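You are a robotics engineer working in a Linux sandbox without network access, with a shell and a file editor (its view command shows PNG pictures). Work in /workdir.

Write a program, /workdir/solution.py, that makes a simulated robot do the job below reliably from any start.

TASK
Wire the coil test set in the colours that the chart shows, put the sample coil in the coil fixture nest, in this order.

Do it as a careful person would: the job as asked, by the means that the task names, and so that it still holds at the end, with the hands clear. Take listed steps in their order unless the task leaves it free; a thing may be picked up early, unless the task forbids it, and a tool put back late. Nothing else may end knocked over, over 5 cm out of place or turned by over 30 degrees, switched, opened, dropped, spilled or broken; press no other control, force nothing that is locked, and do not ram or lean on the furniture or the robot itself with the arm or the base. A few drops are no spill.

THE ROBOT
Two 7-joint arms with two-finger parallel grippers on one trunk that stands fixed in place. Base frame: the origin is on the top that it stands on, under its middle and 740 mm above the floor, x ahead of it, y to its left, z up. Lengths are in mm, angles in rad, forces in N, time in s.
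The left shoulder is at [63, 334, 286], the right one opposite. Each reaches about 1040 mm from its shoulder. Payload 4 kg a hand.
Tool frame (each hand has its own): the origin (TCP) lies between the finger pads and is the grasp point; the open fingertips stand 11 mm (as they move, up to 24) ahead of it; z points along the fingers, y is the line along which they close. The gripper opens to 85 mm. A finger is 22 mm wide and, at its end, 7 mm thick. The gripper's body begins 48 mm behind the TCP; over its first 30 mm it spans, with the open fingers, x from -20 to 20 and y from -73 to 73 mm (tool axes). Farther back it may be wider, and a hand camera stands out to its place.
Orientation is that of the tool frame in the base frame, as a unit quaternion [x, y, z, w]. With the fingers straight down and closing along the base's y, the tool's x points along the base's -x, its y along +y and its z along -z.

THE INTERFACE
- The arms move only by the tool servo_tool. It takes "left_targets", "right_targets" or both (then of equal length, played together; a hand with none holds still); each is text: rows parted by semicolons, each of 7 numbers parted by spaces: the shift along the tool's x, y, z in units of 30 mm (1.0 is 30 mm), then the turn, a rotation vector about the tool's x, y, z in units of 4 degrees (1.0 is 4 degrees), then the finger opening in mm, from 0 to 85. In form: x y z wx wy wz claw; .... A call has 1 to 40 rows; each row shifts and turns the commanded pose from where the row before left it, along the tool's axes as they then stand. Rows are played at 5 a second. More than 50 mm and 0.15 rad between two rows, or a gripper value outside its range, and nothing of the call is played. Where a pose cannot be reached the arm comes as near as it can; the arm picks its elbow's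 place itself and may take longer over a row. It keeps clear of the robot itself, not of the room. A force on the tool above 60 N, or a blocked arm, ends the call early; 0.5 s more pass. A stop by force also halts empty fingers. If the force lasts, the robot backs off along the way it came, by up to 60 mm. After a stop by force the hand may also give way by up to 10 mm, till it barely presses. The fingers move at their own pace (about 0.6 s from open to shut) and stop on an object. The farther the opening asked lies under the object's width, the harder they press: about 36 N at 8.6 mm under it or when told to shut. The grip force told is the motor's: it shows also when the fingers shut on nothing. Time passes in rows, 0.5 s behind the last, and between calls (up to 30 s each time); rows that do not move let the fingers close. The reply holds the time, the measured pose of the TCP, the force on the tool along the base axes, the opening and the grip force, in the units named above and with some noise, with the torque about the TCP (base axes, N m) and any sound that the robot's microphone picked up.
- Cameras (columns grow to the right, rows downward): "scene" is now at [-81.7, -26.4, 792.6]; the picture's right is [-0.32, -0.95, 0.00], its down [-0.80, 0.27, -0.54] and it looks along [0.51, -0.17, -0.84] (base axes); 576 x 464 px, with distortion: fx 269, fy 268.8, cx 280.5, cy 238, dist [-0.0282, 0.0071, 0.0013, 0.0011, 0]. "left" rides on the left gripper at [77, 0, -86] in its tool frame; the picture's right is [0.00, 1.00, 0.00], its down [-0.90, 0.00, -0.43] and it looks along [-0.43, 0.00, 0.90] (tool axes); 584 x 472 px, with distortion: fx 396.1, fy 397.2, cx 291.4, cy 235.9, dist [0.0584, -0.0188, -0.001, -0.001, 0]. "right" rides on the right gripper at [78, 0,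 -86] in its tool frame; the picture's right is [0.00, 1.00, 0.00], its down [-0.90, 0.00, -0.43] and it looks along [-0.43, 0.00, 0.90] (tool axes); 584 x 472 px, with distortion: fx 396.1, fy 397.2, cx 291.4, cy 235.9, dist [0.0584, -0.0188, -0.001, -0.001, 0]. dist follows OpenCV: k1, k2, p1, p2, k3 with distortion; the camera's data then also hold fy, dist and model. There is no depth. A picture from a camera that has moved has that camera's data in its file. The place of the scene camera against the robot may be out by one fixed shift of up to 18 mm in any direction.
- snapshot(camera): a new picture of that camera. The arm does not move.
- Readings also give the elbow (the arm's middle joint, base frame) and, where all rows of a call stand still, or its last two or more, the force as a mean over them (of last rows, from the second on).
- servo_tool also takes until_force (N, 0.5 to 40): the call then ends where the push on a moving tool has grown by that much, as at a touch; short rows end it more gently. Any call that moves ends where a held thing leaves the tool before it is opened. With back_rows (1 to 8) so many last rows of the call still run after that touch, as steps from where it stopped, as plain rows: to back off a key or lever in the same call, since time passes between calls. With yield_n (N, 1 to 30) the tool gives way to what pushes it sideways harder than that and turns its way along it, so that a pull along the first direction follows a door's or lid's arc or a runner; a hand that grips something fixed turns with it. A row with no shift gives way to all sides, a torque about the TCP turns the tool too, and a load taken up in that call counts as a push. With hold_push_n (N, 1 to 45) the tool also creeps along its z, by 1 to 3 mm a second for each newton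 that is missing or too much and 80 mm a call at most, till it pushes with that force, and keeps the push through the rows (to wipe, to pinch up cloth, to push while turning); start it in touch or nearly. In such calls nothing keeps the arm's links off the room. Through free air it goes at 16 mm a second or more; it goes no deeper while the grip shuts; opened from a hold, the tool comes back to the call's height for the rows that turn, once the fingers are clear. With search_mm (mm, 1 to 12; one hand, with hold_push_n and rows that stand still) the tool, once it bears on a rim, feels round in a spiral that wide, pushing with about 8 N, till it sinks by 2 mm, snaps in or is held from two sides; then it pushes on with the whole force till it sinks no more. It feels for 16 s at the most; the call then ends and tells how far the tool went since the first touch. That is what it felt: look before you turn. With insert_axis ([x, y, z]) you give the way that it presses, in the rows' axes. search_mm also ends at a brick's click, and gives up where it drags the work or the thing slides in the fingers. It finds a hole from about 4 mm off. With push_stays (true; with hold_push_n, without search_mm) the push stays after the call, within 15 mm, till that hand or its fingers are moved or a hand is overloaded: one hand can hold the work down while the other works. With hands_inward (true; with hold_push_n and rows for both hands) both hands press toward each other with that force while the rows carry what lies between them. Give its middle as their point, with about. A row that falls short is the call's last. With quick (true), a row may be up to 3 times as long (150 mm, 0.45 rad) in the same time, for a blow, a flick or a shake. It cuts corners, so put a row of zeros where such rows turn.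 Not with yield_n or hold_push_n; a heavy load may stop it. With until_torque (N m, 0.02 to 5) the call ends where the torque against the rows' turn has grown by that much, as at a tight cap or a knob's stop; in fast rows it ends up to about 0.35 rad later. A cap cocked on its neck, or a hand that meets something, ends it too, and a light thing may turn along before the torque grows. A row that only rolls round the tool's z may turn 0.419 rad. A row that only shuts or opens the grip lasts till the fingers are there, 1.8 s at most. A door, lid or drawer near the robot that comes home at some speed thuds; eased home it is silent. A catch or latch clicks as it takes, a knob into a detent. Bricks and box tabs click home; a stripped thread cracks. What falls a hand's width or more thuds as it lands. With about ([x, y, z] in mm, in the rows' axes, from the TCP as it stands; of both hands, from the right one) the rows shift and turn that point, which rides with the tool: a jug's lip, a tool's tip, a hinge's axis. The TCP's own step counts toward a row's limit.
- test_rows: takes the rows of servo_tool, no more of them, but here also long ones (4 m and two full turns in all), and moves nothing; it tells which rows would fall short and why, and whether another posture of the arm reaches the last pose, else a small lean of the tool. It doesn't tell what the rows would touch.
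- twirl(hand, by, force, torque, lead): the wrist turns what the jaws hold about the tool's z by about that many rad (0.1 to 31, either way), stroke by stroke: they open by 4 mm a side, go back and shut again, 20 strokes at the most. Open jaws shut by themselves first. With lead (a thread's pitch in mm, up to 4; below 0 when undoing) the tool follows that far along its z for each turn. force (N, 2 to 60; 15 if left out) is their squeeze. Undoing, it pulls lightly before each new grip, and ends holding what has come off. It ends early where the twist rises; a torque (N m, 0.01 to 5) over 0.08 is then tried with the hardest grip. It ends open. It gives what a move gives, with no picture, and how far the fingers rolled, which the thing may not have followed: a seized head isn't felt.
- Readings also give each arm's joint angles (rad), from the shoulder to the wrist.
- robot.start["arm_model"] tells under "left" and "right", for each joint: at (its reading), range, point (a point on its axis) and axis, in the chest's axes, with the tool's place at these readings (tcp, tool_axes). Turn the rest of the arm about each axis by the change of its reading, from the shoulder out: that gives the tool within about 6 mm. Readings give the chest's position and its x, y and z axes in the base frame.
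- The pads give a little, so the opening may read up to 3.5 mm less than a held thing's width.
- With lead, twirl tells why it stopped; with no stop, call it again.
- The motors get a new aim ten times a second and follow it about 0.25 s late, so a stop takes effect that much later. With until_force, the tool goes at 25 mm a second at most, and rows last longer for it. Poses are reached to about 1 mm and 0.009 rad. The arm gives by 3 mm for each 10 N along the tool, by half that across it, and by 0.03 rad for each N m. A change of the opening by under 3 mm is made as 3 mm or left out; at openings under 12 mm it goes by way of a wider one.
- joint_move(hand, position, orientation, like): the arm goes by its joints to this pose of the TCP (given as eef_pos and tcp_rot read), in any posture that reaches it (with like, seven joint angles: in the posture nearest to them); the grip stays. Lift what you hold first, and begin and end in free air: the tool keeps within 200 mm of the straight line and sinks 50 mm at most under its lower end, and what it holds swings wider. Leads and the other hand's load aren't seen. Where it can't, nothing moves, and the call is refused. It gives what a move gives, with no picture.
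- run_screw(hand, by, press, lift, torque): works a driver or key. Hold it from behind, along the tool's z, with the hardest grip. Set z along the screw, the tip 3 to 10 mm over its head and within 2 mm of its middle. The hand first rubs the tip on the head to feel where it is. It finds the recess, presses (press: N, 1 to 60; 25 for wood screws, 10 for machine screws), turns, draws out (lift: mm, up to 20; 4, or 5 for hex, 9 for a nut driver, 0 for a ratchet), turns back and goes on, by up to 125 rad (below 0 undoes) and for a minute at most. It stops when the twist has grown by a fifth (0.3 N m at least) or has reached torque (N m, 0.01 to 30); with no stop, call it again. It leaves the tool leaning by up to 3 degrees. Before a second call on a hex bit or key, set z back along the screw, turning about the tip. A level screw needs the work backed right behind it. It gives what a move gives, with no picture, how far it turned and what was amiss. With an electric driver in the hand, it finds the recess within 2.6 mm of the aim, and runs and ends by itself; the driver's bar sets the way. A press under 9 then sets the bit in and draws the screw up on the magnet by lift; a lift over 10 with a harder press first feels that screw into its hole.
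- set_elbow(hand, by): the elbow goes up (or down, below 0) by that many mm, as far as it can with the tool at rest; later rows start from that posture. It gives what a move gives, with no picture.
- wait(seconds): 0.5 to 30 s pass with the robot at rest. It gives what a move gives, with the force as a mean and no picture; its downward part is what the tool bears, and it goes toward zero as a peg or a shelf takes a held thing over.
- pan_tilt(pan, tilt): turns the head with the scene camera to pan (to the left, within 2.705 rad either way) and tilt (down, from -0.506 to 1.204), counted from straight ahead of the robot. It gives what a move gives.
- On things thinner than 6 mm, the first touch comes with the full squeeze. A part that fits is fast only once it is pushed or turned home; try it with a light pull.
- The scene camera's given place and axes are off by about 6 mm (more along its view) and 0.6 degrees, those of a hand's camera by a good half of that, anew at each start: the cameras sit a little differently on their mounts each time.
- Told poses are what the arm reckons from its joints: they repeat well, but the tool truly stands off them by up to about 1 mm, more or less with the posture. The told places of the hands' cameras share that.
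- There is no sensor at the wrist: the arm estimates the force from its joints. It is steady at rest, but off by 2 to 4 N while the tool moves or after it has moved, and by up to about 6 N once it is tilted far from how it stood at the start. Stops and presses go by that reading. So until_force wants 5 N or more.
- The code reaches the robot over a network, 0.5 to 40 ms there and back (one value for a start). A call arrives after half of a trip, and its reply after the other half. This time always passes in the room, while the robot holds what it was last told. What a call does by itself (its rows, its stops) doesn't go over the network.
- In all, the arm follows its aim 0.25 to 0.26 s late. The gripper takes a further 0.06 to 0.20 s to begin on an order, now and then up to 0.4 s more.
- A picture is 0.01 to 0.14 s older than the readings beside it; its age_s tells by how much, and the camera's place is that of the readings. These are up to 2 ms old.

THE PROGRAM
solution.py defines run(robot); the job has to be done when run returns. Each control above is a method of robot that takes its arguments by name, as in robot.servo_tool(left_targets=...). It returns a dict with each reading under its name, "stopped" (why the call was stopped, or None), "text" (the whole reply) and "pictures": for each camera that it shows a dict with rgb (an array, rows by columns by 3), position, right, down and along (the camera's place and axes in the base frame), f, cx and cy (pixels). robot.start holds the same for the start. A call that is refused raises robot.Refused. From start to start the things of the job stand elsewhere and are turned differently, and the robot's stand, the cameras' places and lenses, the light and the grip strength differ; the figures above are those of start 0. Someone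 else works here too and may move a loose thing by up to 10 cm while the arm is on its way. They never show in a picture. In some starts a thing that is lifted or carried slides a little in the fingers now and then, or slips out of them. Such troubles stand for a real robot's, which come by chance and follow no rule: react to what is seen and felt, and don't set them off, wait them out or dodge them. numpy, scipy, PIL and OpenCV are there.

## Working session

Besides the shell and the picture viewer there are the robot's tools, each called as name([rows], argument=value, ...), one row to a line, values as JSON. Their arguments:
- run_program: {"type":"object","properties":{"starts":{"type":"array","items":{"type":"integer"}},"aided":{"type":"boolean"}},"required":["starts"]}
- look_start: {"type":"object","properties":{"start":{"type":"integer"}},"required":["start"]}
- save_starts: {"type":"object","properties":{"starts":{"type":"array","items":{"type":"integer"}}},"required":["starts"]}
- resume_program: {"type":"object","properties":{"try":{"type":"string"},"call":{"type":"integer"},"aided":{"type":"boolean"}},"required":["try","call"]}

Start 0 reads:
clock: 0.0
left_eef_pos: [459.8, -6.9, 377.0]
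left_tcp_rot: [0.0, 1.0, 0.0, 0.0]
left_force: [0.0, 0.0, 0.0]
left_wrist_torque: [0.0, 0.0, 0.0]
left_gripper_width: 85.3
left_grip_force: 0.0
left_joint angles: [0.6, 0.536, -0.206, 0.925, 0.105, 1.689, 2.377]
left_elbow: [239.0, 213.9, 648.3]
right_eef_pos: [456.7, -456.4, 346.2]
right_tcp_rot: [0.0, 1.0, 0.0, 0.0]
right_force: [0.0, 0.0, 0.0]
right_wrist_torque: [0.0, 0.0, 0.0]
right_gripper_width: 85.3
right_grip_force: 0.1
right_joint angles: [0.386, 0.332, 0.991, 1.466, -0.276, 1.492, -2.539]
right_elbow: [195.0, -284.0, 682.0]
chest position: [0.0, -0.1, 285.9]
chest axes: [[1.0, 0.0, 0.0], [0.0, 1.0, 0.0], [0.0, 0.0, 1.0]]
head pan, tilt: [-0.325, 0.998]
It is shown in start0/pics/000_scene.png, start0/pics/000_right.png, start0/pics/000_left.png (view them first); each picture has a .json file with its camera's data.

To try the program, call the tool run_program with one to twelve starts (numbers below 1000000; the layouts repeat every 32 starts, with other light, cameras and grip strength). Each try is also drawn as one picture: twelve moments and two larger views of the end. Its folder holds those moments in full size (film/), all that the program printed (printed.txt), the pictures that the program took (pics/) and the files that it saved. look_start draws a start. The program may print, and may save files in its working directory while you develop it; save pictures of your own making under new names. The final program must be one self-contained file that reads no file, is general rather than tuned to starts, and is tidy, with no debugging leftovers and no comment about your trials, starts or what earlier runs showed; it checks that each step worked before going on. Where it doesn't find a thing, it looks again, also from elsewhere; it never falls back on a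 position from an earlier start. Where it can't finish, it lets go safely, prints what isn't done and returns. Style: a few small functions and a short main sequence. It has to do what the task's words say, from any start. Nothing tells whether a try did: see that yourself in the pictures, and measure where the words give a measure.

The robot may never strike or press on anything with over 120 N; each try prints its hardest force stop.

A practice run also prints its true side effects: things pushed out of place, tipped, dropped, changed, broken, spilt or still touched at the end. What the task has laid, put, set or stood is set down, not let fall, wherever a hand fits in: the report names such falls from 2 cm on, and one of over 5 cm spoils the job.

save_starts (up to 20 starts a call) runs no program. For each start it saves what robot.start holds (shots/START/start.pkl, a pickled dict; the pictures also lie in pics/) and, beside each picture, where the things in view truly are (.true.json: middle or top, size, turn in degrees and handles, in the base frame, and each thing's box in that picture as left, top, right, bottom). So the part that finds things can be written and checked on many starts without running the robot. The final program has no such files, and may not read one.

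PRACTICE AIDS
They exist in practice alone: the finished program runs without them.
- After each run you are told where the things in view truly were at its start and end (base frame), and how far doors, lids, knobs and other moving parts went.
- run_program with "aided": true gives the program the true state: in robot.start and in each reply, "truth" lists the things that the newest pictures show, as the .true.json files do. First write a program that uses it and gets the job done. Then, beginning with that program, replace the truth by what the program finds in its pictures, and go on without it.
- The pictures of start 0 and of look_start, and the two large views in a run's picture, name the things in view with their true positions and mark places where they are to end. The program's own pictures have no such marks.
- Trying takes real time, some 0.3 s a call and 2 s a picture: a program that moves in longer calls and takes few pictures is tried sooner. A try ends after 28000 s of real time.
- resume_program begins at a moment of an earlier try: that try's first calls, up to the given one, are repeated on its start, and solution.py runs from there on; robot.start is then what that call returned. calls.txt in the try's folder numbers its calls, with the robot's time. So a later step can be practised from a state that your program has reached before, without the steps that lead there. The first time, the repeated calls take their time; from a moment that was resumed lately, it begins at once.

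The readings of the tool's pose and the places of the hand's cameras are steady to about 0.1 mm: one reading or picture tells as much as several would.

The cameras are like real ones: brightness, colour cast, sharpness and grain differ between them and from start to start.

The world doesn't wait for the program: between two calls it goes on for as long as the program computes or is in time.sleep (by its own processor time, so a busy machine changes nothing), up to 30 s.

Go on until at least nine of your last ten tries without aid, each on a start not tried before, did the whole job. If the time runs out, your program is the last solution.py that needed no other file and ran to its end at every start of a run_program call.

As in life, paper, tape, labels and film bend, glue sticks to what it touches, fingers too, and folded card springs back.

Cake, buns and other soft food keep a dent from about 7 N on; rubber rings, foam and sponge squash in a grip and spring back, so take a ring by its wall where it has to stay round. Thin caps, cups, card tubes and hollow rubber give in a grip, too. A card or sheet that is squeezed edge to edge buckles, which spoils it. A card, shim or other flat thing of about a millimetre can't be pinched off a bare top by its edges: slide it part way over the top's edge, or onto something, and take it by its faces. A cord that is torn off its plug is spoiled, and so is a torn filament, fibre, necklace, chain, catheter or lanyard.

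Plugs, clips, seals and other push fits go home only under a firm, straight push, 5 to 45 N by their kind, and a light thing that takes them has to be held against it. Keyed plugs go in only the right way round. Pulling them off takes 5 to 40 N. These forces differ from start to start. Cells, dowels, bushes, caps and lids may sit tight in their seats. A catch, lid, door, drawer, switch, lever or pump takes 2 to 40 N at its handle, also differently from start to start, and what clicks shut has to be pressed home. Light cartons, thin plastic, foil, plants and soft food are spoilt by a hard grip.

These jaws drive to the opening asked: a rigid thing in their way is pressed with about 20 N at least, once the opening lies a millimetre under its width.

```bash
cd /workdir; ls -laR . | head -50; cat start0/pics/*.json; nproc; free -g; python3 -c "import cv2, scipy, numpy; print(cv2.__version__, scipy.__version__, numpy.__version__)"
```

```text
.:
total 16
drwxr-xr-x  4 agent agent 4096 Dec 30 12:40 .
drwxr-xr-x 22 root  root  4096 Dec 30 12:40 ..
drwxr-xr-x  2 agent agent 4096 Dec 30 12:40 pics
drwxr-xr-x  3 agent agent 4096 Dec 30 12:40 start0

./pics:
total 8
drwxr-xr-x 2 agent agent 4096 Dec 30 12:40 .
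drwxr-xr-x 4 agent agent 4096 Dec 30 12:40 ..

./start0:
total 12
drwxr-xr-x 3 agent agent 4096 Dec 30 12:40 .
drwxr-xr-x 4 agent agent 4096 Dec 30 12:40 ..
drwxr-xr-x 2 agent agent 4096 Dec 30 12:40 pics

./start0/pics:
total 1060
drwxr-xr-x 2 agent agent   4096 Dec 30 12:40 .
drwxr-xr-x 3 agent agent   4096 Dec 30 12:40 ..
-rw-r--r-- 1 agent agent    269 Jan  1  1970 000_left.json
-rw-r--r-- 1 agent agent 328807 Jan  1  1970 000_left.png
-rw-r--r-- 1 agent agent    266 Jan  1  1970 000_right.json
-rw-r--r-- 1 agent agent 360650 Jan  1  1970 000_right.png
-rw-r--r-- 1 agent agent    274 Jan  1  1970 000_scene.json
-rw-r--r-- 1 agent agent 368111 Jan  1  1970 000_scene.png
{"position": [383.7, -5.6, 463.0], "right": [-0.0002, 1.0, 0.0001], "down": [0.9025, 0.0001, 0.4307], "along": [0.4307, 0.0002, -0.9025], "f": 396.1, "cx": 291.4, "cy": 235.9, "fy": 397.2, "dist": [0.0584, -0.0188, -0.001, -0.001, 0], "model": "radial", "age_s": 0.126}{"position": [378.8, -456.9, 432.7], "right": [0.0, 1.0, -0.0001], "down": [0.9022, 0.0, 0.4313], "along": [0.4313, -0.0001, -0.9022], "f": 396.1, "cx": 291.4, "cy": 235.9, "fy": 397.2, "dist": [0.0584, -0.0188, -0.001, -0.001, 0], "model": "radial", "age_s": 0.124}{"position": [-81.7, -26.4, 792.6], "right": [-0.3191, -0.9477, 0.0], "down": [-0.7968, 0.2683, -0.5415], "along": [0.5132, -0.1728, -0.8407], "f": 269.0, "cx": 280.5, "cy": 238.0, "fy": 268.8, "dist": [-0.0282, 0.0071, 0.0013, 0.0011, 0], "model": "radial", "age_s": 0.111}2
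               total        used        free      shared  buff/cache   available
Mem:               3           0           3           0           0           3
Swap:              0           0           0
4.12.0 1.16.1 2.3.5
```

View /workdir/start0/pics/000_scene.png

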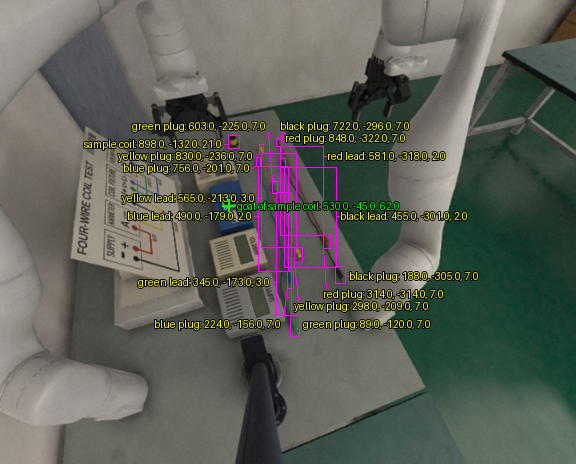

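View /workdir/start0/pics/000_right.png

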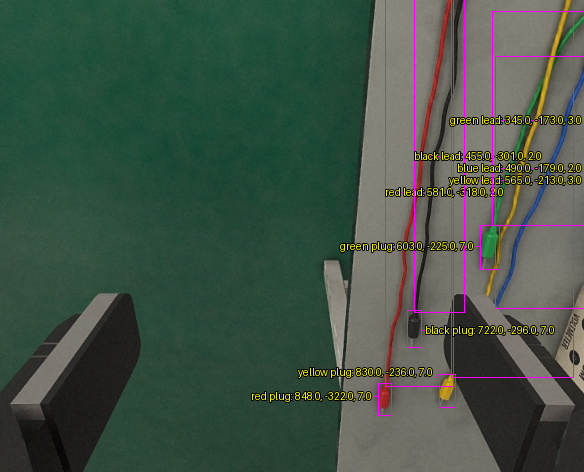

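View /workdir/start0/pics/000_left.png

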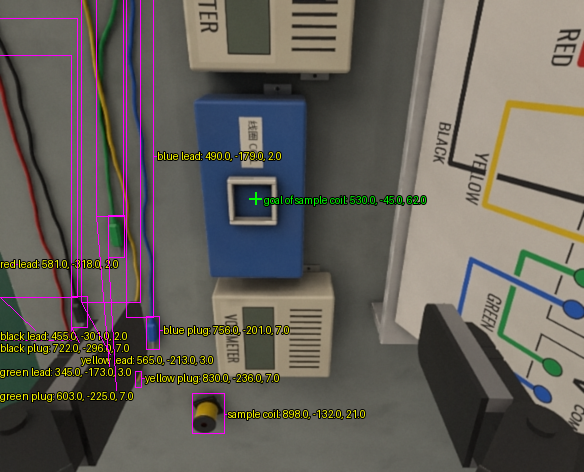

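save_starts(starts=[0,1,2,3,4,5,6,7,8,9,10,11,12,13,14,15])

```text
shots/0: start.pkl, pics/000_scene.true.json, pics/000_right.true.json, pics/000_left.true.json
shots/1: start.pkl, pics/000_scene.true.json, pics/000_right.true.json, pics/000_left.true.json
shots/2: start.pkl, pics/000_scene.true.json, pics/000_right.true.json, pics/000_left.true.json
shots/3: start.pkl, pics/000_scene.true.json, pics/000_right.true.json, pics/000_left.true.json
shots/4: start.pkl, pics/000_scene.true.json, pics/000_right.true.json, pics/000_left.true.json
shots/5: start.pkl, pics/000_scene.true.json, pics/000_right.true.json, pics/000_left.true.json
shots/6: start.pkl, pics/000_scene.true.json, pics/000_right.true.json, pics/000_left.true.json
shots/7: start.pkl, pics/000_scene.true.json, pics/000_right.true.json, pics/000_left.true.json
shots/8: start.pkl, pics/000_scene.true.json, pics/000_right.true.json, pics/000_left.true.json
shots/9: start.pkl, pics/000_scene.true.json, pics/000_right.true.json, pics/000_left.true.json
shots/10: start.pkl, pics/000_scene.true.json, pics/000_right.true.json, pics/000_left.true.json
shots/11: start.pkl, pics/000_scene.true.json, pics/000_right.true.json, pics/000_left.true.json
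shots/12: start.pkl, pics/000_scene.true.json, pics/000_right.true.json, pics/000_left.true.json
shots/13: start.pkl, pics/000_scene.true.json, pics/000_right.true.json, pics/000_left.true.json
shots/14: start.pkl, pics/000_scene.true.json, pics/000_right.true.json, pics/000_left.true.json
shots/15: start.pkl, pics/000_scene.true.json, pics/000_right.true.json, pics/000_left.true.json
```

save_starts(starts=[16,17,18,19,20,21,22,23,24,25,26,27,28,29,30,31])

```text
shots/16: start.pkl, pics/000_scene.true.json, pics/000_right.true.json, pics/000_left.true.json
shots/17: start.pkl, pics/000_scene.true.json, pics/000_right.true.json, pics/000_left.true.json
shots/18: start.pkl, pics/000_scene.true.json, pics/000_right.true.json, pics/000_left.true.json
shots/19: start.pkl, pics/000_scene.true.json, pics/000_right.true.json, pics/000_left.true.json
shots/20: start.pkl, pics/000_scene.true.json, pics/000_right.true.json, pics/000_left.true.json
shots/21: start.pkl, pics/000_scene.true.json, pics/000_right.true.json, pics/000_left.true.json
shots/22: start.pkl, pics/000_scene.true.json, pics/000_right.true.json, pics/000_left.true.json
shots/23: start.pkl, pics/000_scene.true.json, pics/000_right.true.json, pics/000_left.true.json
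shots/24: start.pkl, pics/000_scene.true.json, pics/000_right.true.json, pics/000_left.true.json
shots/25: start.pkl, pics/000_scene.true.json, pics/000_right.true.json, pics/000_left.true.json
shots/26: start.pkl, pics/000_scene.true.json, pics/000_right.true.json, pics/000_left.true.json
shots/27: start.pkl, pics/000_scene.true.json, pics/000_right.true.json, pics/000_left.true.json
shots/28: start.pkl, pics/000_scene.true.json, pics/000_right.true.json, pics/000_left.true.json
shots/29: start.pkl, pics/000_scene.true.json, pics/000_right.true.json, pics/000_left.true.json
shots/30: start.pkl, pics/000_scene.true.json, pics/000_right.true.json, pics/000_left.true.json
shots/31: start.pkl, pics/000_scene.true.json, pics/000_right.true.json, pics/000_left.true.json
```

```bash
cd /workdir; ls -la shots/0 shots/0/pics; for c in scene left right; do python3 -m json.tool --compact shots/0/pics/000_$c.true.json; echo; done; python3 -c "
import pickle
d=pickle.load(open('shots/0/start.pkl','rb'))
for k,v in d.items():
    if k=='pictures':
        for c,p in v.items(): print(c,{a:(b if a!='rgb' else b.shape) for a,b in p.items()})
    else: print(k,repr(v))
"
```

```text
shots/0:
total 2416
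drwxr-xr-x  3 agent agent    4096 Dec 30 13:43 .
drwxr-xr-x 34 agent agent    4096 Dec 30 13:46 ..
drwxr-xr-x  2 agent agent    4096 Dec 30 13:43 pics
-rw-r--r--  1 agent agent 2460726 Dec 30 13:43 start.pkl

shots/0/pics:
total 1076
drwxr-xr-x 2 agent agent   4096 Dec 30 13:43 .
drwxr-xr-x 3 agent agent   4096 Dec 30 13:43 ..
-rw-r--r-- 1 agent agent    269 Jan  1  1970 000_left.json
-rw-r--r-- 1 agent agent 328220 Jan  1  1970 000_left.png
-rw-r--r-- 1 agent agent   2654 Jan  1  1970 000_left.true.json
-rw-r--r-- 1 agent agent    266 Jan  1  1970 000_right.json
-rw-r--r-- 1 agent agent 370889 Jan  1  1970 000_right.png
-rw-r--r-- 1 agent agent   2633 Jan  1  1970 000_right.true.json
-rw-r--r-- 1 agent agent    274 Jan  1  1970 000_scene.json
-rw-r--r-- 1 agent agent 361501 Jan  1  1970 000_scene.png
-rw-r--r-- 1 agent agent   2841 Jan  1  1970 000_scene.true.json
{"time_s":0.0,"things":[{"name":"red lead","centre":[581.0,-318.0,2.0],"corners":[[821.0,-322.0,6.0],[341.0,-315.0,6.0],[341.0,-315.0,6.0],[821.0,-322.0,6.0]],"top_z":6.0,"box":[280,146,323,235]},{"name":"red plug","centre":[314.0,-314.0,7.0],"size":[13.0,13.0,58.0],"yaw":89.0,"tilt":90,"foot_top_z":[0.0,13.0],"box":[323,234,330,248]},{"name":"red plug","centre":[848.0,-322.0,7.0],"size":[13.0,13.0,58.0],"yaw":-91.0,"tilt":90,"foot_top_z":[0.0,13.0],"box":[276,138,281,146]},{"name":"black lead","centre":[455.0,-301.0,2.0],"corners":[[695.0,-297.0,6.0],[215.0,-305.0,6.0],[215.0,-305.0,6.0],[695.0,-297.0,6.0]],"top_z":6.0,"box":[284,167,336,267]},{"name":"black plug","centre":[188.0,-305.0,7.0],"size":[13.0,13.0,58.0],"yaw":91.0,"tilt":90,"foot_top_z":[0.0,13.0],"box":[335,266,345,283]},{"name":"black plug","centre":[722.0,-296.0,7.0],"size":[13.0,13.0,58.0],"yaw":-89.0,"tilt":90,"foot_top_z":[0.0,13.0],"box":[280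,158,285,167]},{"name":"yellow lead","centre":[565.0,-213.0,3.0],"corners":[[325.0,-209.0,6.0],[325.0,-209.0,6.0],[803.0,-233.0,6.0],[803.0,-233.0,6.0]],"top_z":6.0,"box":[261,153,296,247]},{"name":"yellow plug","centre":[298.0,-209.0,7.0],"size":[13.0,13.0,58.0],"yaw":90.0,"tilt":90,"foot_top_z":[0.0,13.0],"box":[294,247,302,262]},{"name":"yellow plug","centre":[830.0,-236.0,7.0],"size":[13.0,13.0,58.0],"yaw":-98.0,"tilt":90,"foot_top_z":[0.0,13.0],"box":[259,144,263,153]},{"name":"green lead","centre":[345.0,-173.0,3.0],"corners":[[116.0,-118.0,6.0],[116.0,-118.0,6.0],[576.0,-225.0,6.0],[576.0,-225.0,6.0]],"top_z":6.0,"box":[276,192,291,315]},{"name":"green plug","centre":[89.0,-120.0,7.0],"size":[13.0,13.0,58.0],"yaw":93.0,"tilt":90,"foot_top_z":[0.0,13.0],"box":[290,315,299,336]},{"name":"green plug","centre":[603.0,-225.0,7.0],"size":[13.0,13.0,58.0],"yaw":-91.0,"tilt":90,"foot_top_z":[0.0,13.0],"box":[272,181,277,193]},{"name":"blue lead","centre":[490.0,-179.0,2.0],"corners":[[251.0,-158.0,6.0],[251.0,-158.0,6.0],[729.0,-199.0,6.0],[729.0,-199.0,6.0]],"top_z":6.0,"box":[258,166,288,271]},{"name":"blue plug","centre":[224.0,-156.0,7.0],"size":[13.0,13.0,58.0],"yaw":86.0,"tilt":90,"foot_top_z":[0.0,13.0],"box":[287,271,293,288]},{"name":"blue plug","centre":[756.0,-201.0,7.0],"size":[13.0,13.0,58.0],"yaw":-95.0,"tilt":90,"foot_top_z":[0.0,13.0],"box":[256,157,260,166]},{"name":"sample coil","centre":[898.0,-132.0,21.0],"size":[36.0,36.0,42.0],"yaw":22.0,"tilt":0,"foot_top_z":[0.0,42.0],"box":[228,135,239,148]}]}

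{"time_s":0.0,"things":[{"name":"red lead","centre":[581.0,-318.0,2.0],"corners":[[821.0,-322.0,6.0],[341.0,-315.0,6.0],[341.0,-315.0,6.0],[821.0,-322.0,6.0]],"top_z":6.0,"box":[-5,55,71,340]},{"name":"red plug","centre":[314.0,-314.0,7.0],"size":[13.0,13.0,58.0],"yaw":89.0,"tilt":90,"foot_top_z":[0.0,13.0]},{"name":"red plug","centre":[848.0,-322.0,7.0],"size":[13.0,13.0,58.0],"yaw":-91.0,"tilt":90,"foot_top_z":[0.0,13.0]},{"name":"black lead","centre":[455.0,-301.0,2.0],"corners":[[695.0,-297.0,6.0],[215.0,-305.0,6.0],[215.0,-305.0,6.0],[695.0,-297.0,6.0]],"top_z":6.0,"box":[-6,18,77,297]},{"name":"black plug","centre":[188.0,-305.0,7.0],"size":[13.0,13.0,58.0],"yaw":91.0,"tilt":90,"foot_top_z":[0.0,13.0]},{"name":"black plug","centre":[722.0,-296.0,7.0],"size":[13.0,13.0,58.0],"yaw":-89.0,"tilt":90,"foot_top_z":[0.0,13.0],"box":[71,296,87,327]},{"name":"yellow lead","centre":[565.0,-213.0,3.0],"corners":[[325.0,-209.0,6.0],[325.0,-209.0,6.0],[803.0,-233.0,6.0],[803.0,-233.0,6.0]],"top_z":6.0,"box":[81,-5,140,302]},{"name":"yellow plug","centre":[298.0,-209.0,7.0],"size":[13.0,13.0,58.0],"yaw":90.0,"tilt":90,"foot_top_z":[0.0,13.0]},{"name":"yellow plug","centre":[830.0,-236.0,7.0],"size":[13.0,13.0,58.0],"yaw":-98.0,"tilt":90,"foot_top_z":[0.0,13.0],"box":[135,371,141,387]},{"name":"green lead","centre":[345.0,-173.0,3.0],"corners":[[116.0,-118.0,6.0],[116.0,-118.0,6.0],[576.0,-225.0,6.0],[576.0,-225.0,6.0]],"top_z":6.0,"box":[96,-5,123,216]},{"name":"green plug","centre":[89.0,-120.0,7.0],"size":[13.0,13.0,58.0],"yaw":93.0,"tilt":90,"foot_top_z":[0.0,13.0]},{"name":"green plug","centre":[603.0,-225.0,7.0],"size":[13.0,13.0,58.0],"yaw":-91.0,"tilt":90,"foot_top_z":[0.0,13.0],"box":[108,215,124,257]},{"name":"blue lead","centre":[490.0,-179.0,2.0],"corners":[[251.0,-158.0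,6.0],[251.0,-158.0,6.0],[729.0,-199.0,6.0],[729.0,-199.0,6.0]],"top_z":6.0,"box":[126,-4,153,317]},{"name":"blue plug","centre":[224.0,-156.0,7.0],"size":[13.0,13.0,58.0],"yaw":86.0,"tilt":90,"foot_top_z":[0.0,13.0]},{"name":"blue plug","centre":[756.0,-201.0,7.0],"size":[13.0,13.0,58.0],"yaw":-95.0,"tilt":90,"foot_top_z":[0.0,13.0],"box":[146,316,159,349]},{"name":"sample coil","centre":[898.0,-132.0,21.0],"size":[36.0,36.0,42.0],"yaw":22.0,"tilt":0,"foot_top_z":[0.0,42.0],"box":[192,393,224,433]}]}

{"time_s":0.0,"things":[{"name":"red lead","centre":[581.0,-318.0,2.0],"corners":[[821.0,-322.0,6.0],[341.0,-315.0,6.0],[341.0,-315.0,6.0],[821.0,-322.0,6.0]],"top_z":6.0,"box":[385,-4,453,386]},{"name":"red plug","centre":[314.0,-314.0,7.0],"size":[13.0,13.0,58.0],"yaw":89.0,"tilt":90,"foot_top_z":[0.0,13.0]},{"name":"red plug","centre":[848.0,-322.0,7.0],"size":[13.0,13.0,58.0],"yaw":-91.0,"tilt":90,"foot_top_z":[0.0,13.0],"box":[378,383,391,415]},{"name":"black lead","centre":[455.0,-301.0,2.0],"corners":[[695.0,-297.0,6.0],[215.0,-305.0,6.0],[215.0,-305.0,6.0],[695.0,-297.0,6.0]],"top_z":6.0,"box":[414,-4,464,312]},{"name":"black plug","centre":[188.0,-305.0,7.0],"size":[13.0,13.0,58.0],"yaw":91.0,"tilt":90,"foot_top_z":[0.0,13.0]},{"name":"black plug","centre":[722.0,-296.0,7.0],"size":[13.0,13.0,58.0],"yaw":-89.0,"tilt":90,"foot_top_z":[0.0,13.0],"box":[407,310,421,347]},{"name":"yellow lead","centre":[565.0,-213.0,3.0],"corners":[[325.0,-209.0,6.0],[325.0,-209.0,6.0],[803.0,-233.0,6.0],[803.0,-233.0,6.0]],"top_z":6.0,"box":[451,-6,573,377]},{"name":"yellow plug","centre":[298.0,-209.0,7.0],"size":[13.0,13.0,58.0],"yaw":90.0,"tilt":90,"foot_top_z":[0.0,13.0]},{"name":"yellow plug","centre":[830.0,-236.0,7.0],"size":[13.0,13.0,58.0],"yaw":-98.0,"tilt":90,"foot_top_z":[0.0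,13.0],"box":[439,374,455,407]},{"name":"green lead","centre":[345.0,-173.0,3.0],"corners":[[116.0,-118.0,6.0],[116.0,-118.0,6.0],[576.0,-225.0,6.0],[576.0,-225.0,6.0]],"top_z":6.0,"box":[492,11,588,225]},{"name":"green plug","centre":[89.0,-120.0,7.0],"size":[13.0,13.0,58.0],"yaw":93.0,"tilt":90,"foot_top_z":[0.0,13.0]},{"name":"green plug","centre":[603.0,-225.0,7.0],"size":[13.0,13.0,58.0],"yaw":-91.0,"tilt":90,"foot_top_z":[0.0,13.0],"box":[480,225,499,269]},{"name":"blue lead","centre":[490.0,-179.0,2.0],"corners":[[251.0,-158.0,6.0],[251.0,-158.0,6.0],[729.0,-199.0,6.0],[729.0,-199.0,6.0]],"top_z":6.0,"box":[495,56,587,308]},{"name":"blue plug","centre":[224.0,-156.0,7.0],"size":[13.0,13.0,58.0],"yaw":86.0,"tilt":90,"foot_top_z":[0.0,13.0]},{"name":"blue plug","centre":[756.0,-201.0,7.0],"size":[13.0,13.0,58.0],"yaw":-95.0,"tilt":90,"foot_top_z":[0.0,13.0]},{"name":"sample coil","centre":[898.0,-132.0,21.0],"size":[36.0,36.0,42.0],"yaw":22.0,"tilt":0,"foot_top_z":[0.0,42.0]}]}

stopped None
text 'clock: 0.0\nleft_eef_pos: [459.8, -6.9, 377.0]\nleft_tcp_rot: [0.0, 1.0, 0.0, 0.0]\nleft_force: [0.0, 0.0, 0.0]\nleft_wrist_torque: [0.0, 0.0, 0.0]\nleft_gripper_width: 85.3\nleft_grip_force: 0.0\nleft_joint angles: [0.6, 0.536, -0.206, 0.925, 0.105, 1.689, 2.377]\nleft_elbow: [239.0, 213.9, 648.3]\nright_eef_pos: [456.7, -456.4, 346.2]\nright_tcp_rot: [0.0, 1.0, 0.0, 0.0]\nright_force: [0.0, 0.0, 0.0]\nright_wrist_torque: [0.0, 0.0, 0.0]\nright_gripper_width: 85.3\nright_grip_force: 0.1\nright_joint angles: [0.386, 0.332, 0.991, 1.466, -0.276, 1.492, -2.539]\nright_elbow: [195.0, -284.0, 682.0]\nchest position: [0.0, -0.1, 285.9]\nchest axes: [[1.0, 0.0, 0.0], [0.0, 1.0, 0.0], [0.0, 0.0, 1.0]]\nhead pan, tilt: [-0.325, 0.998]'
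clock 0.0
left_eef_pos [459.8, -6.9, 377.0]
left_tcp_rot [0.0, 1.0, 0.0, 0.0]
left_force [0.0, 0.0, 0.0]
left_wrist_torque [0.0, 0.0, 0.0]
left_gripper_width 85.3
left_grip_force 0.0
left_joint angles [0.6, 0.536, -0.206, 0.925, 0.105, 1.689, 2.377]
left_elbow [239.0, 213.9, 648.3]
right_eef_pos [456.7, -456.4, 346.2]
right_tcp_rot [0.0, 1.0, 0.0, 0.0]
right_force [0.0, 0.0, 0.0]
right_wrist_torque [0.0, 0.0, 0.0]
right_gripper_width 85.3
right_grip_force 0.1
right_joint angles [0.386, 0.332, 0.991, 1.466, -0.276, 1.492, -2.539]
right_elbow [195.0, -284.0, 682.0]
chest position [0.0, -0.1, 285.9]
chest axes [[1.0, 0.0, 0.0], [0.0, 1.0, 0.0], [0.0, 0.0, 1.0]]
head pan, tilt [-0.325, 0.998]
scene {'position': array([-81.7, -26.4, 792.6]), 'right': array([-0.3191, -0.9477,  0.    ]), 'down': array([-0.7968,  0.2683, -0.5415]), 'along': array([ 0.5132, -0.1728, -0.8407]), 'f': 269.0, 'cx': 280.5, 'cy': 238.0, 'fy': 268.8, 'dist': array([-0.0282,  0.0071,  0.0013,  0.0011,  0.    ]), 'model': 'radial', 'age_s': 0.111, 'rgb': (464, 576, 3)}
right {'position': array([ 378.8, -456.9,  432.7]), 'right': array([ 0.e+00,  1.e+00, -1.e-04]), 'down': array([0.9022, 0.    , 0.4313]), 'along': array([ 4.313e-01, -1.000e-04, -9.022e-01]), 'f': 396.1, 'cx': 291.4, 'cy': 235.9, 'fy': 397.2, 'dist': array([ 0.0584, -0.0188, -0.001 , -0.001 ,  0.    ]), 'model': 'radial', 'age_s': 0.124, 'rgb': (472, 584, 3)}
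left {'position': array([383.7,  -5.6, 463. ]), 'right': array([-2.e-04,  1.e+00,  1.e-04]), 'down': array([9.025e-01, 1.000e-04, 4.307e-01]), 'along': array([ 4.307e-01,  2.000e-04, -9.025e-01]), 'f': 396.1, 'cx': 291.4, 'cy': 235.9, 'fy': 397.2, 'dist': array([ 0.0584, -0.0188, -0.001 , -0.001 ,  0.    ]), 'model': 'radial', 'age_s': 0.126, 'rgb': (472, 584, 3)}
arm_model {'left': {'at': [0.59952, 0.53512, -0.2056, 0.92502, 0.10472, 1.69035, 2.37661], 'range': [[-3.05433, 3.05433], [-2.19911, 2.19911], [-3.05433, 3.05433], [0.03491, 2.53073], [-3.05433, 3.05433], [-2.04204, 2.04204], [-3.05433, 3.05433]], 'point': [[60.0, 330.0, -128.3], [63.0, 334.4, 0.0], [155.2, 279.2, 181.0], [239.3, 214.1, 362.6], [384.3, 66.3, 388.1], [460.1, -6.6, 400.7], [459.9, -6.7, 233.2]], 'axis': [[0.0, 0.0, -1.0], [0.5643, 0.8256, 0.0], [0.421, -0.2878, 0.8602], [0.6973, 0.7091, -0.1041], [0.7166, -0.6872, 0.119], [0.6922, 0.7217, -0.0004], [-0.0004, -0.0001, -1.0]], 'slides': [False, False, False, False, False, False, False], 'tcp': [459.8, -6.8, 91.2], 'tool_axes': [[-1.0, -0.0004, 0.0004], [-0.0004, 1.0, -0.0001], [-0.0004, -0.0001, -1.0]]}, 'right': {'at': [0.38502, 0.33126, 0.99047, 1.46555, -0.27611, 1.49191, -2.53998], 'range': [[-3.05433, 3.05433], [-2.19911, 2.19911], [-3.05433, 3.05433], [0.03491, 2.53073], [-3.05433, 3.05433], [-2.04204, 2.04204], [-3.05433, 3.05433]], 'point': [[60.0, -330.0, -128.3], [62.0, -335.0, 0.0], [127.8, -315.2, 199.0], [194.6, -284.3, 396.2], [369.3, -396.8, 378.2], [456.4, -456.4, 369.9], [456.6, -456.4, 202.5]], 'axis': [[0.0, 0.0, 1.0], [-0.3757, 0.9268, 0.0], [-0.3014, -0.1222, -0.9456], [0.5269, 0.8052, -0.272], [-0.8219, 0.5642, 0.078], [0.566, 0.8244, -0.0001], [-0.0005, 0.0005, 1.0]], 'slides': [False, False, False, False, False, False, False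], 'tcp': [456.7, -456.5, 60.4], 'tool_axes': [[-1.0, 0.0, -0.0005], [0.0, 1.0, -0.0005], [0.0005, -0.0005, -1.0]]}}
```

```bash
cd /workdir; mkdir -p v; cat > mont.py <<'E'
import sys,cv2,numpy as np
def mont(files,out,cols=3,scale=1.0,labels=True):
    ims=[]
    for f in files:
        im=cv2.imread(f) if isinstance(f,str) else f
        if scale!=1: im=cv2.resize(im,None,fx=scale,fy=scale,interpolation=cv2.INTER_CUBIC if scale>1 else cv2.INTER_AREA)
        if labels and isinstance(f,str): cv2.putText(im,'/'.join(f.split('/')[-3:]).replace('pics/',''),(4,14),0,0.45,(0,255,255),1)
        ims.append(im)
    H=max(i.shape[0] for i in ims);W=max(i.shape[1] for i in ims)
    rows=(len(ims)+cols-1)//cols
    o=np.zeros((rows*H,cols*W,3),np.uint8)
    for k,i in enumerate(ims):
        o[k//cols*H:k//cols*H+i.shape[0],k%cols*W:k%cols*W+i.shape[1]]=i
    cv2.imwrite(out,o)
if __name__=='__main__':
    mont(sys.argv[4:],sys.argv[1],int(sys.argv[2]),float(sys.argv[3]))
E
python3 mont.py v/a.png 1 2.5 shots/0/pics/000_scene.png; python3 mont.py v/b.png 3 1 shots/{1,2,3,4,5,6,7,8,9}/pics/000_scene.png
```

```text
(no output)
```

View /workdir/v/a.png

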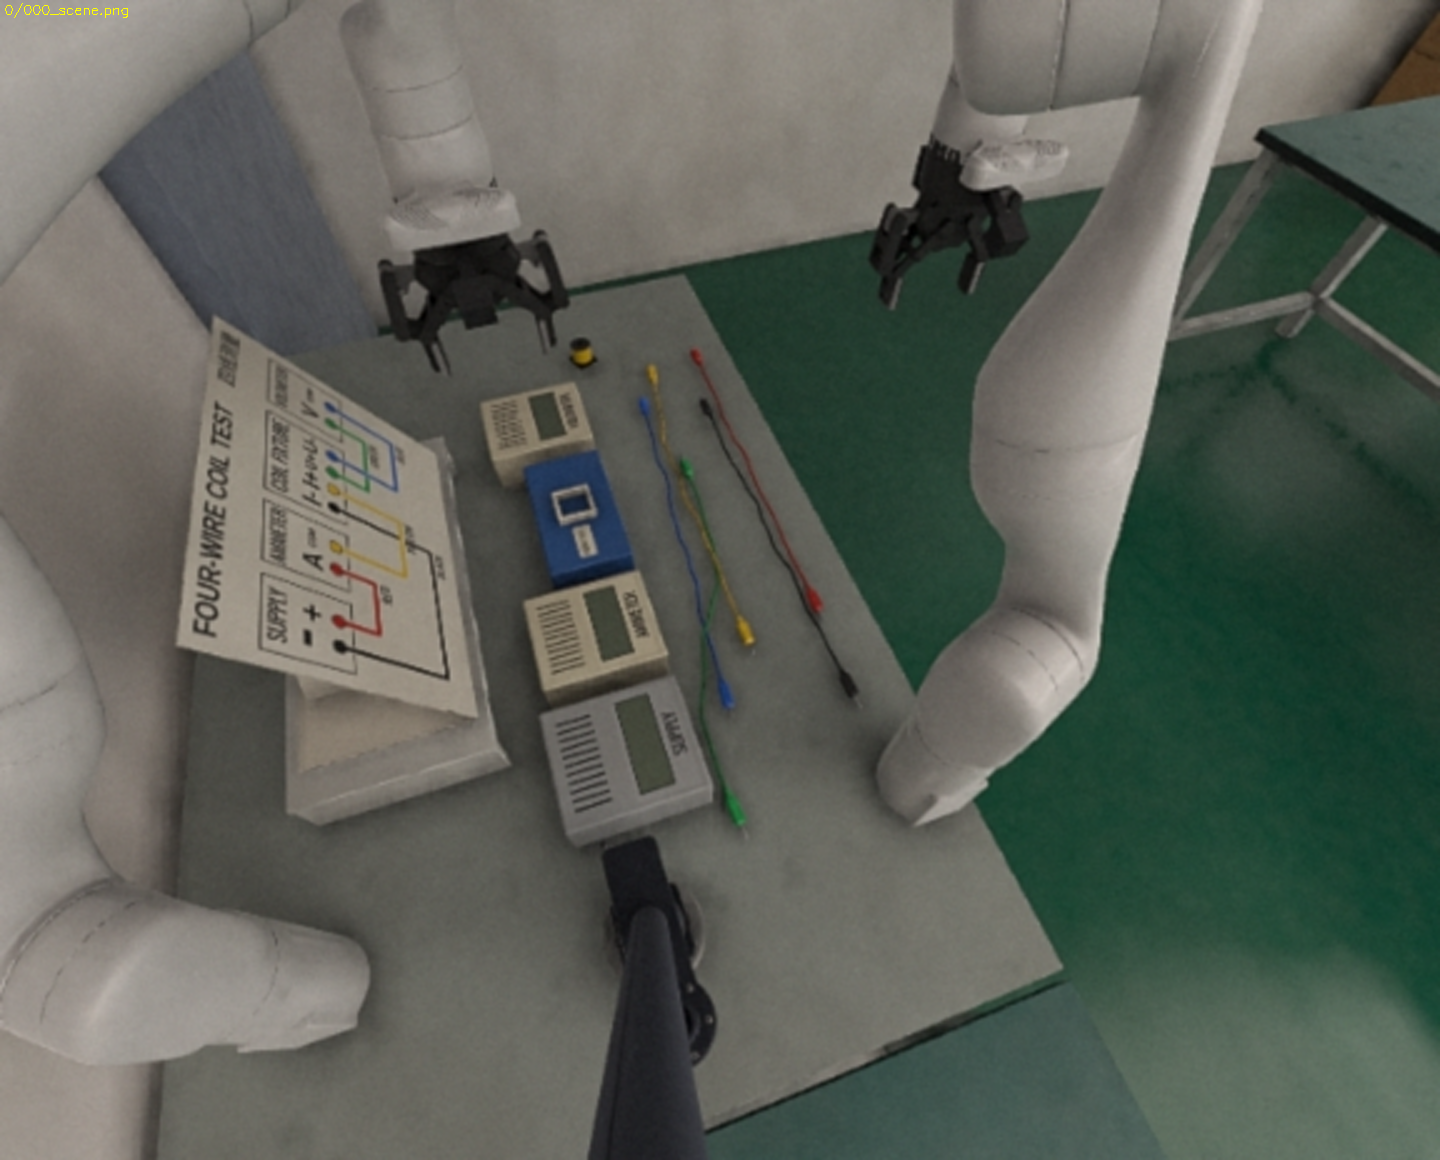

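View /workdir/v/b.png

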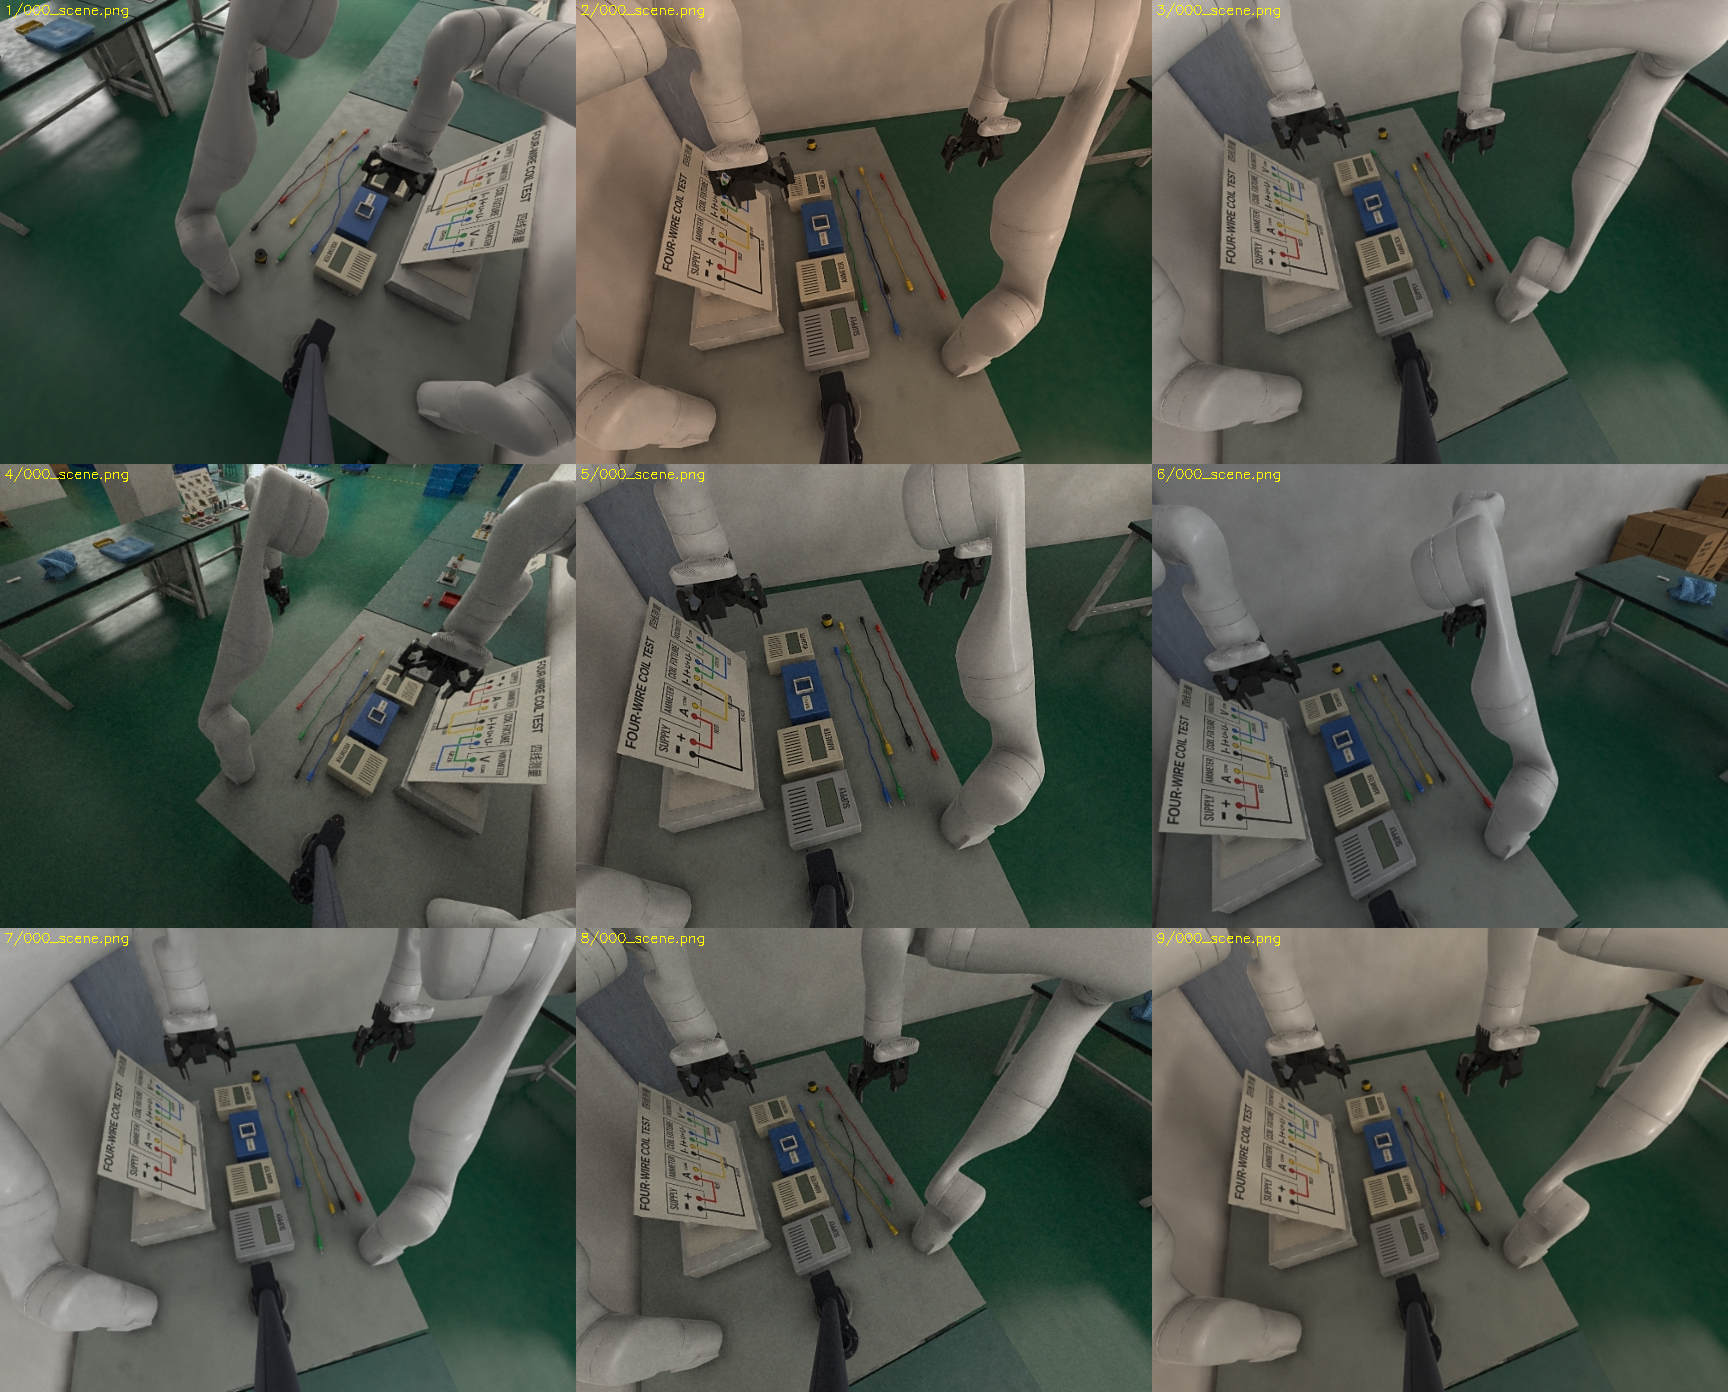

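```bash
cd /workdir; python3 mont.py v/b.png 4 0.8 shots/{10,11,12,13,14,15,16,17,18,19,20,21}/pics/000_scene.png; python3 mont.py v/c.png 4 0.8 shots/{22,23,24,25,26,27,28,29,30,31}/pics/000_scene.png
python3 - <<'E'
import json,pickle
for s in range(32):
    d=pickle.load(open(f'shots/{s}/start.pkl','rb'))
    t=json.load(open(f'shots/{s}/pics/000_scene.true.json'))['things']
    o=[f"{x['name'][:2]}({x['centre'][0]:.0f},{x['centre'][1]:.0f},{x['yaw']:.0f})" for x in t if 'lead' not in x['name']]
    print(s,' '.join(o))
    print('    ',d['left_eef_pos'],d['right_eef_pos'],d['head pan, tilt'],d['chest position'])
E
```

```text
0 re(314,-314,89) re(848,-322,-91) bl(188,-305,91) bl(722,-296,-89) ye(298,-209,90) ye(830,-236,-98) gr(89,-120,93) gr(603,-225,-91) bl(224,-156,86) bl(756,-201,-95) sa(898,-132,22)
     [459.8, -6.9, 377.0] [456.7, -456.4, 346.2] [-0.325, 0.998] [0.0, -0.1, 285.9]
1 re(926,194,-102) re(409,324,77) bl(792,302,-95) bl(260,349,85) ye(868,277,-98) ye(343,244,82) gr(738,145,-93) gr(209,211,83) bl(806,194,-101) bl(287,133,84) sa(175,266,-158)
     [451.2, 435.8, 289.2] [375.8, 15.8, 296.7] [0.527, 1.061] [-0.4, 0.0, 285.8]
2 re(229,-353,94) re(762,-320,-87) bl(282,-199,91) bl(814,-167,-87) ye(278,-268,92) ye(812,-247,-88) gr(248,-122,89) gr(781,-134,-91) bl(161,-192,91) bl(692,-206,-103) sa(1000,-73,154)
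     [370.2, 70.7, 370.4] [452.9, -437.8, 292.7] [-0.218, 0.948] [-0.1, 0.1, 286.0]
3 re(215,-342,92) re(749,-322,-88) bl(202,-301,92) bl(735,-282,-88) ye(167,-250,90) ye(701,-250,-90) gr(322,-222,101) gr(846,-119,-79) bl(157,-163,90) bl(691,-173,-96) sa(930,-184,61)
     [458.5, 34.4, 377.1] [433.2, -328.1, 269.2] [-0.368, 1.026] [0.0, 0.3, 285.8]Traceback (most recent call last):
  File "<stdin>", line 5, in <module>
KeyError: 'centre'
```

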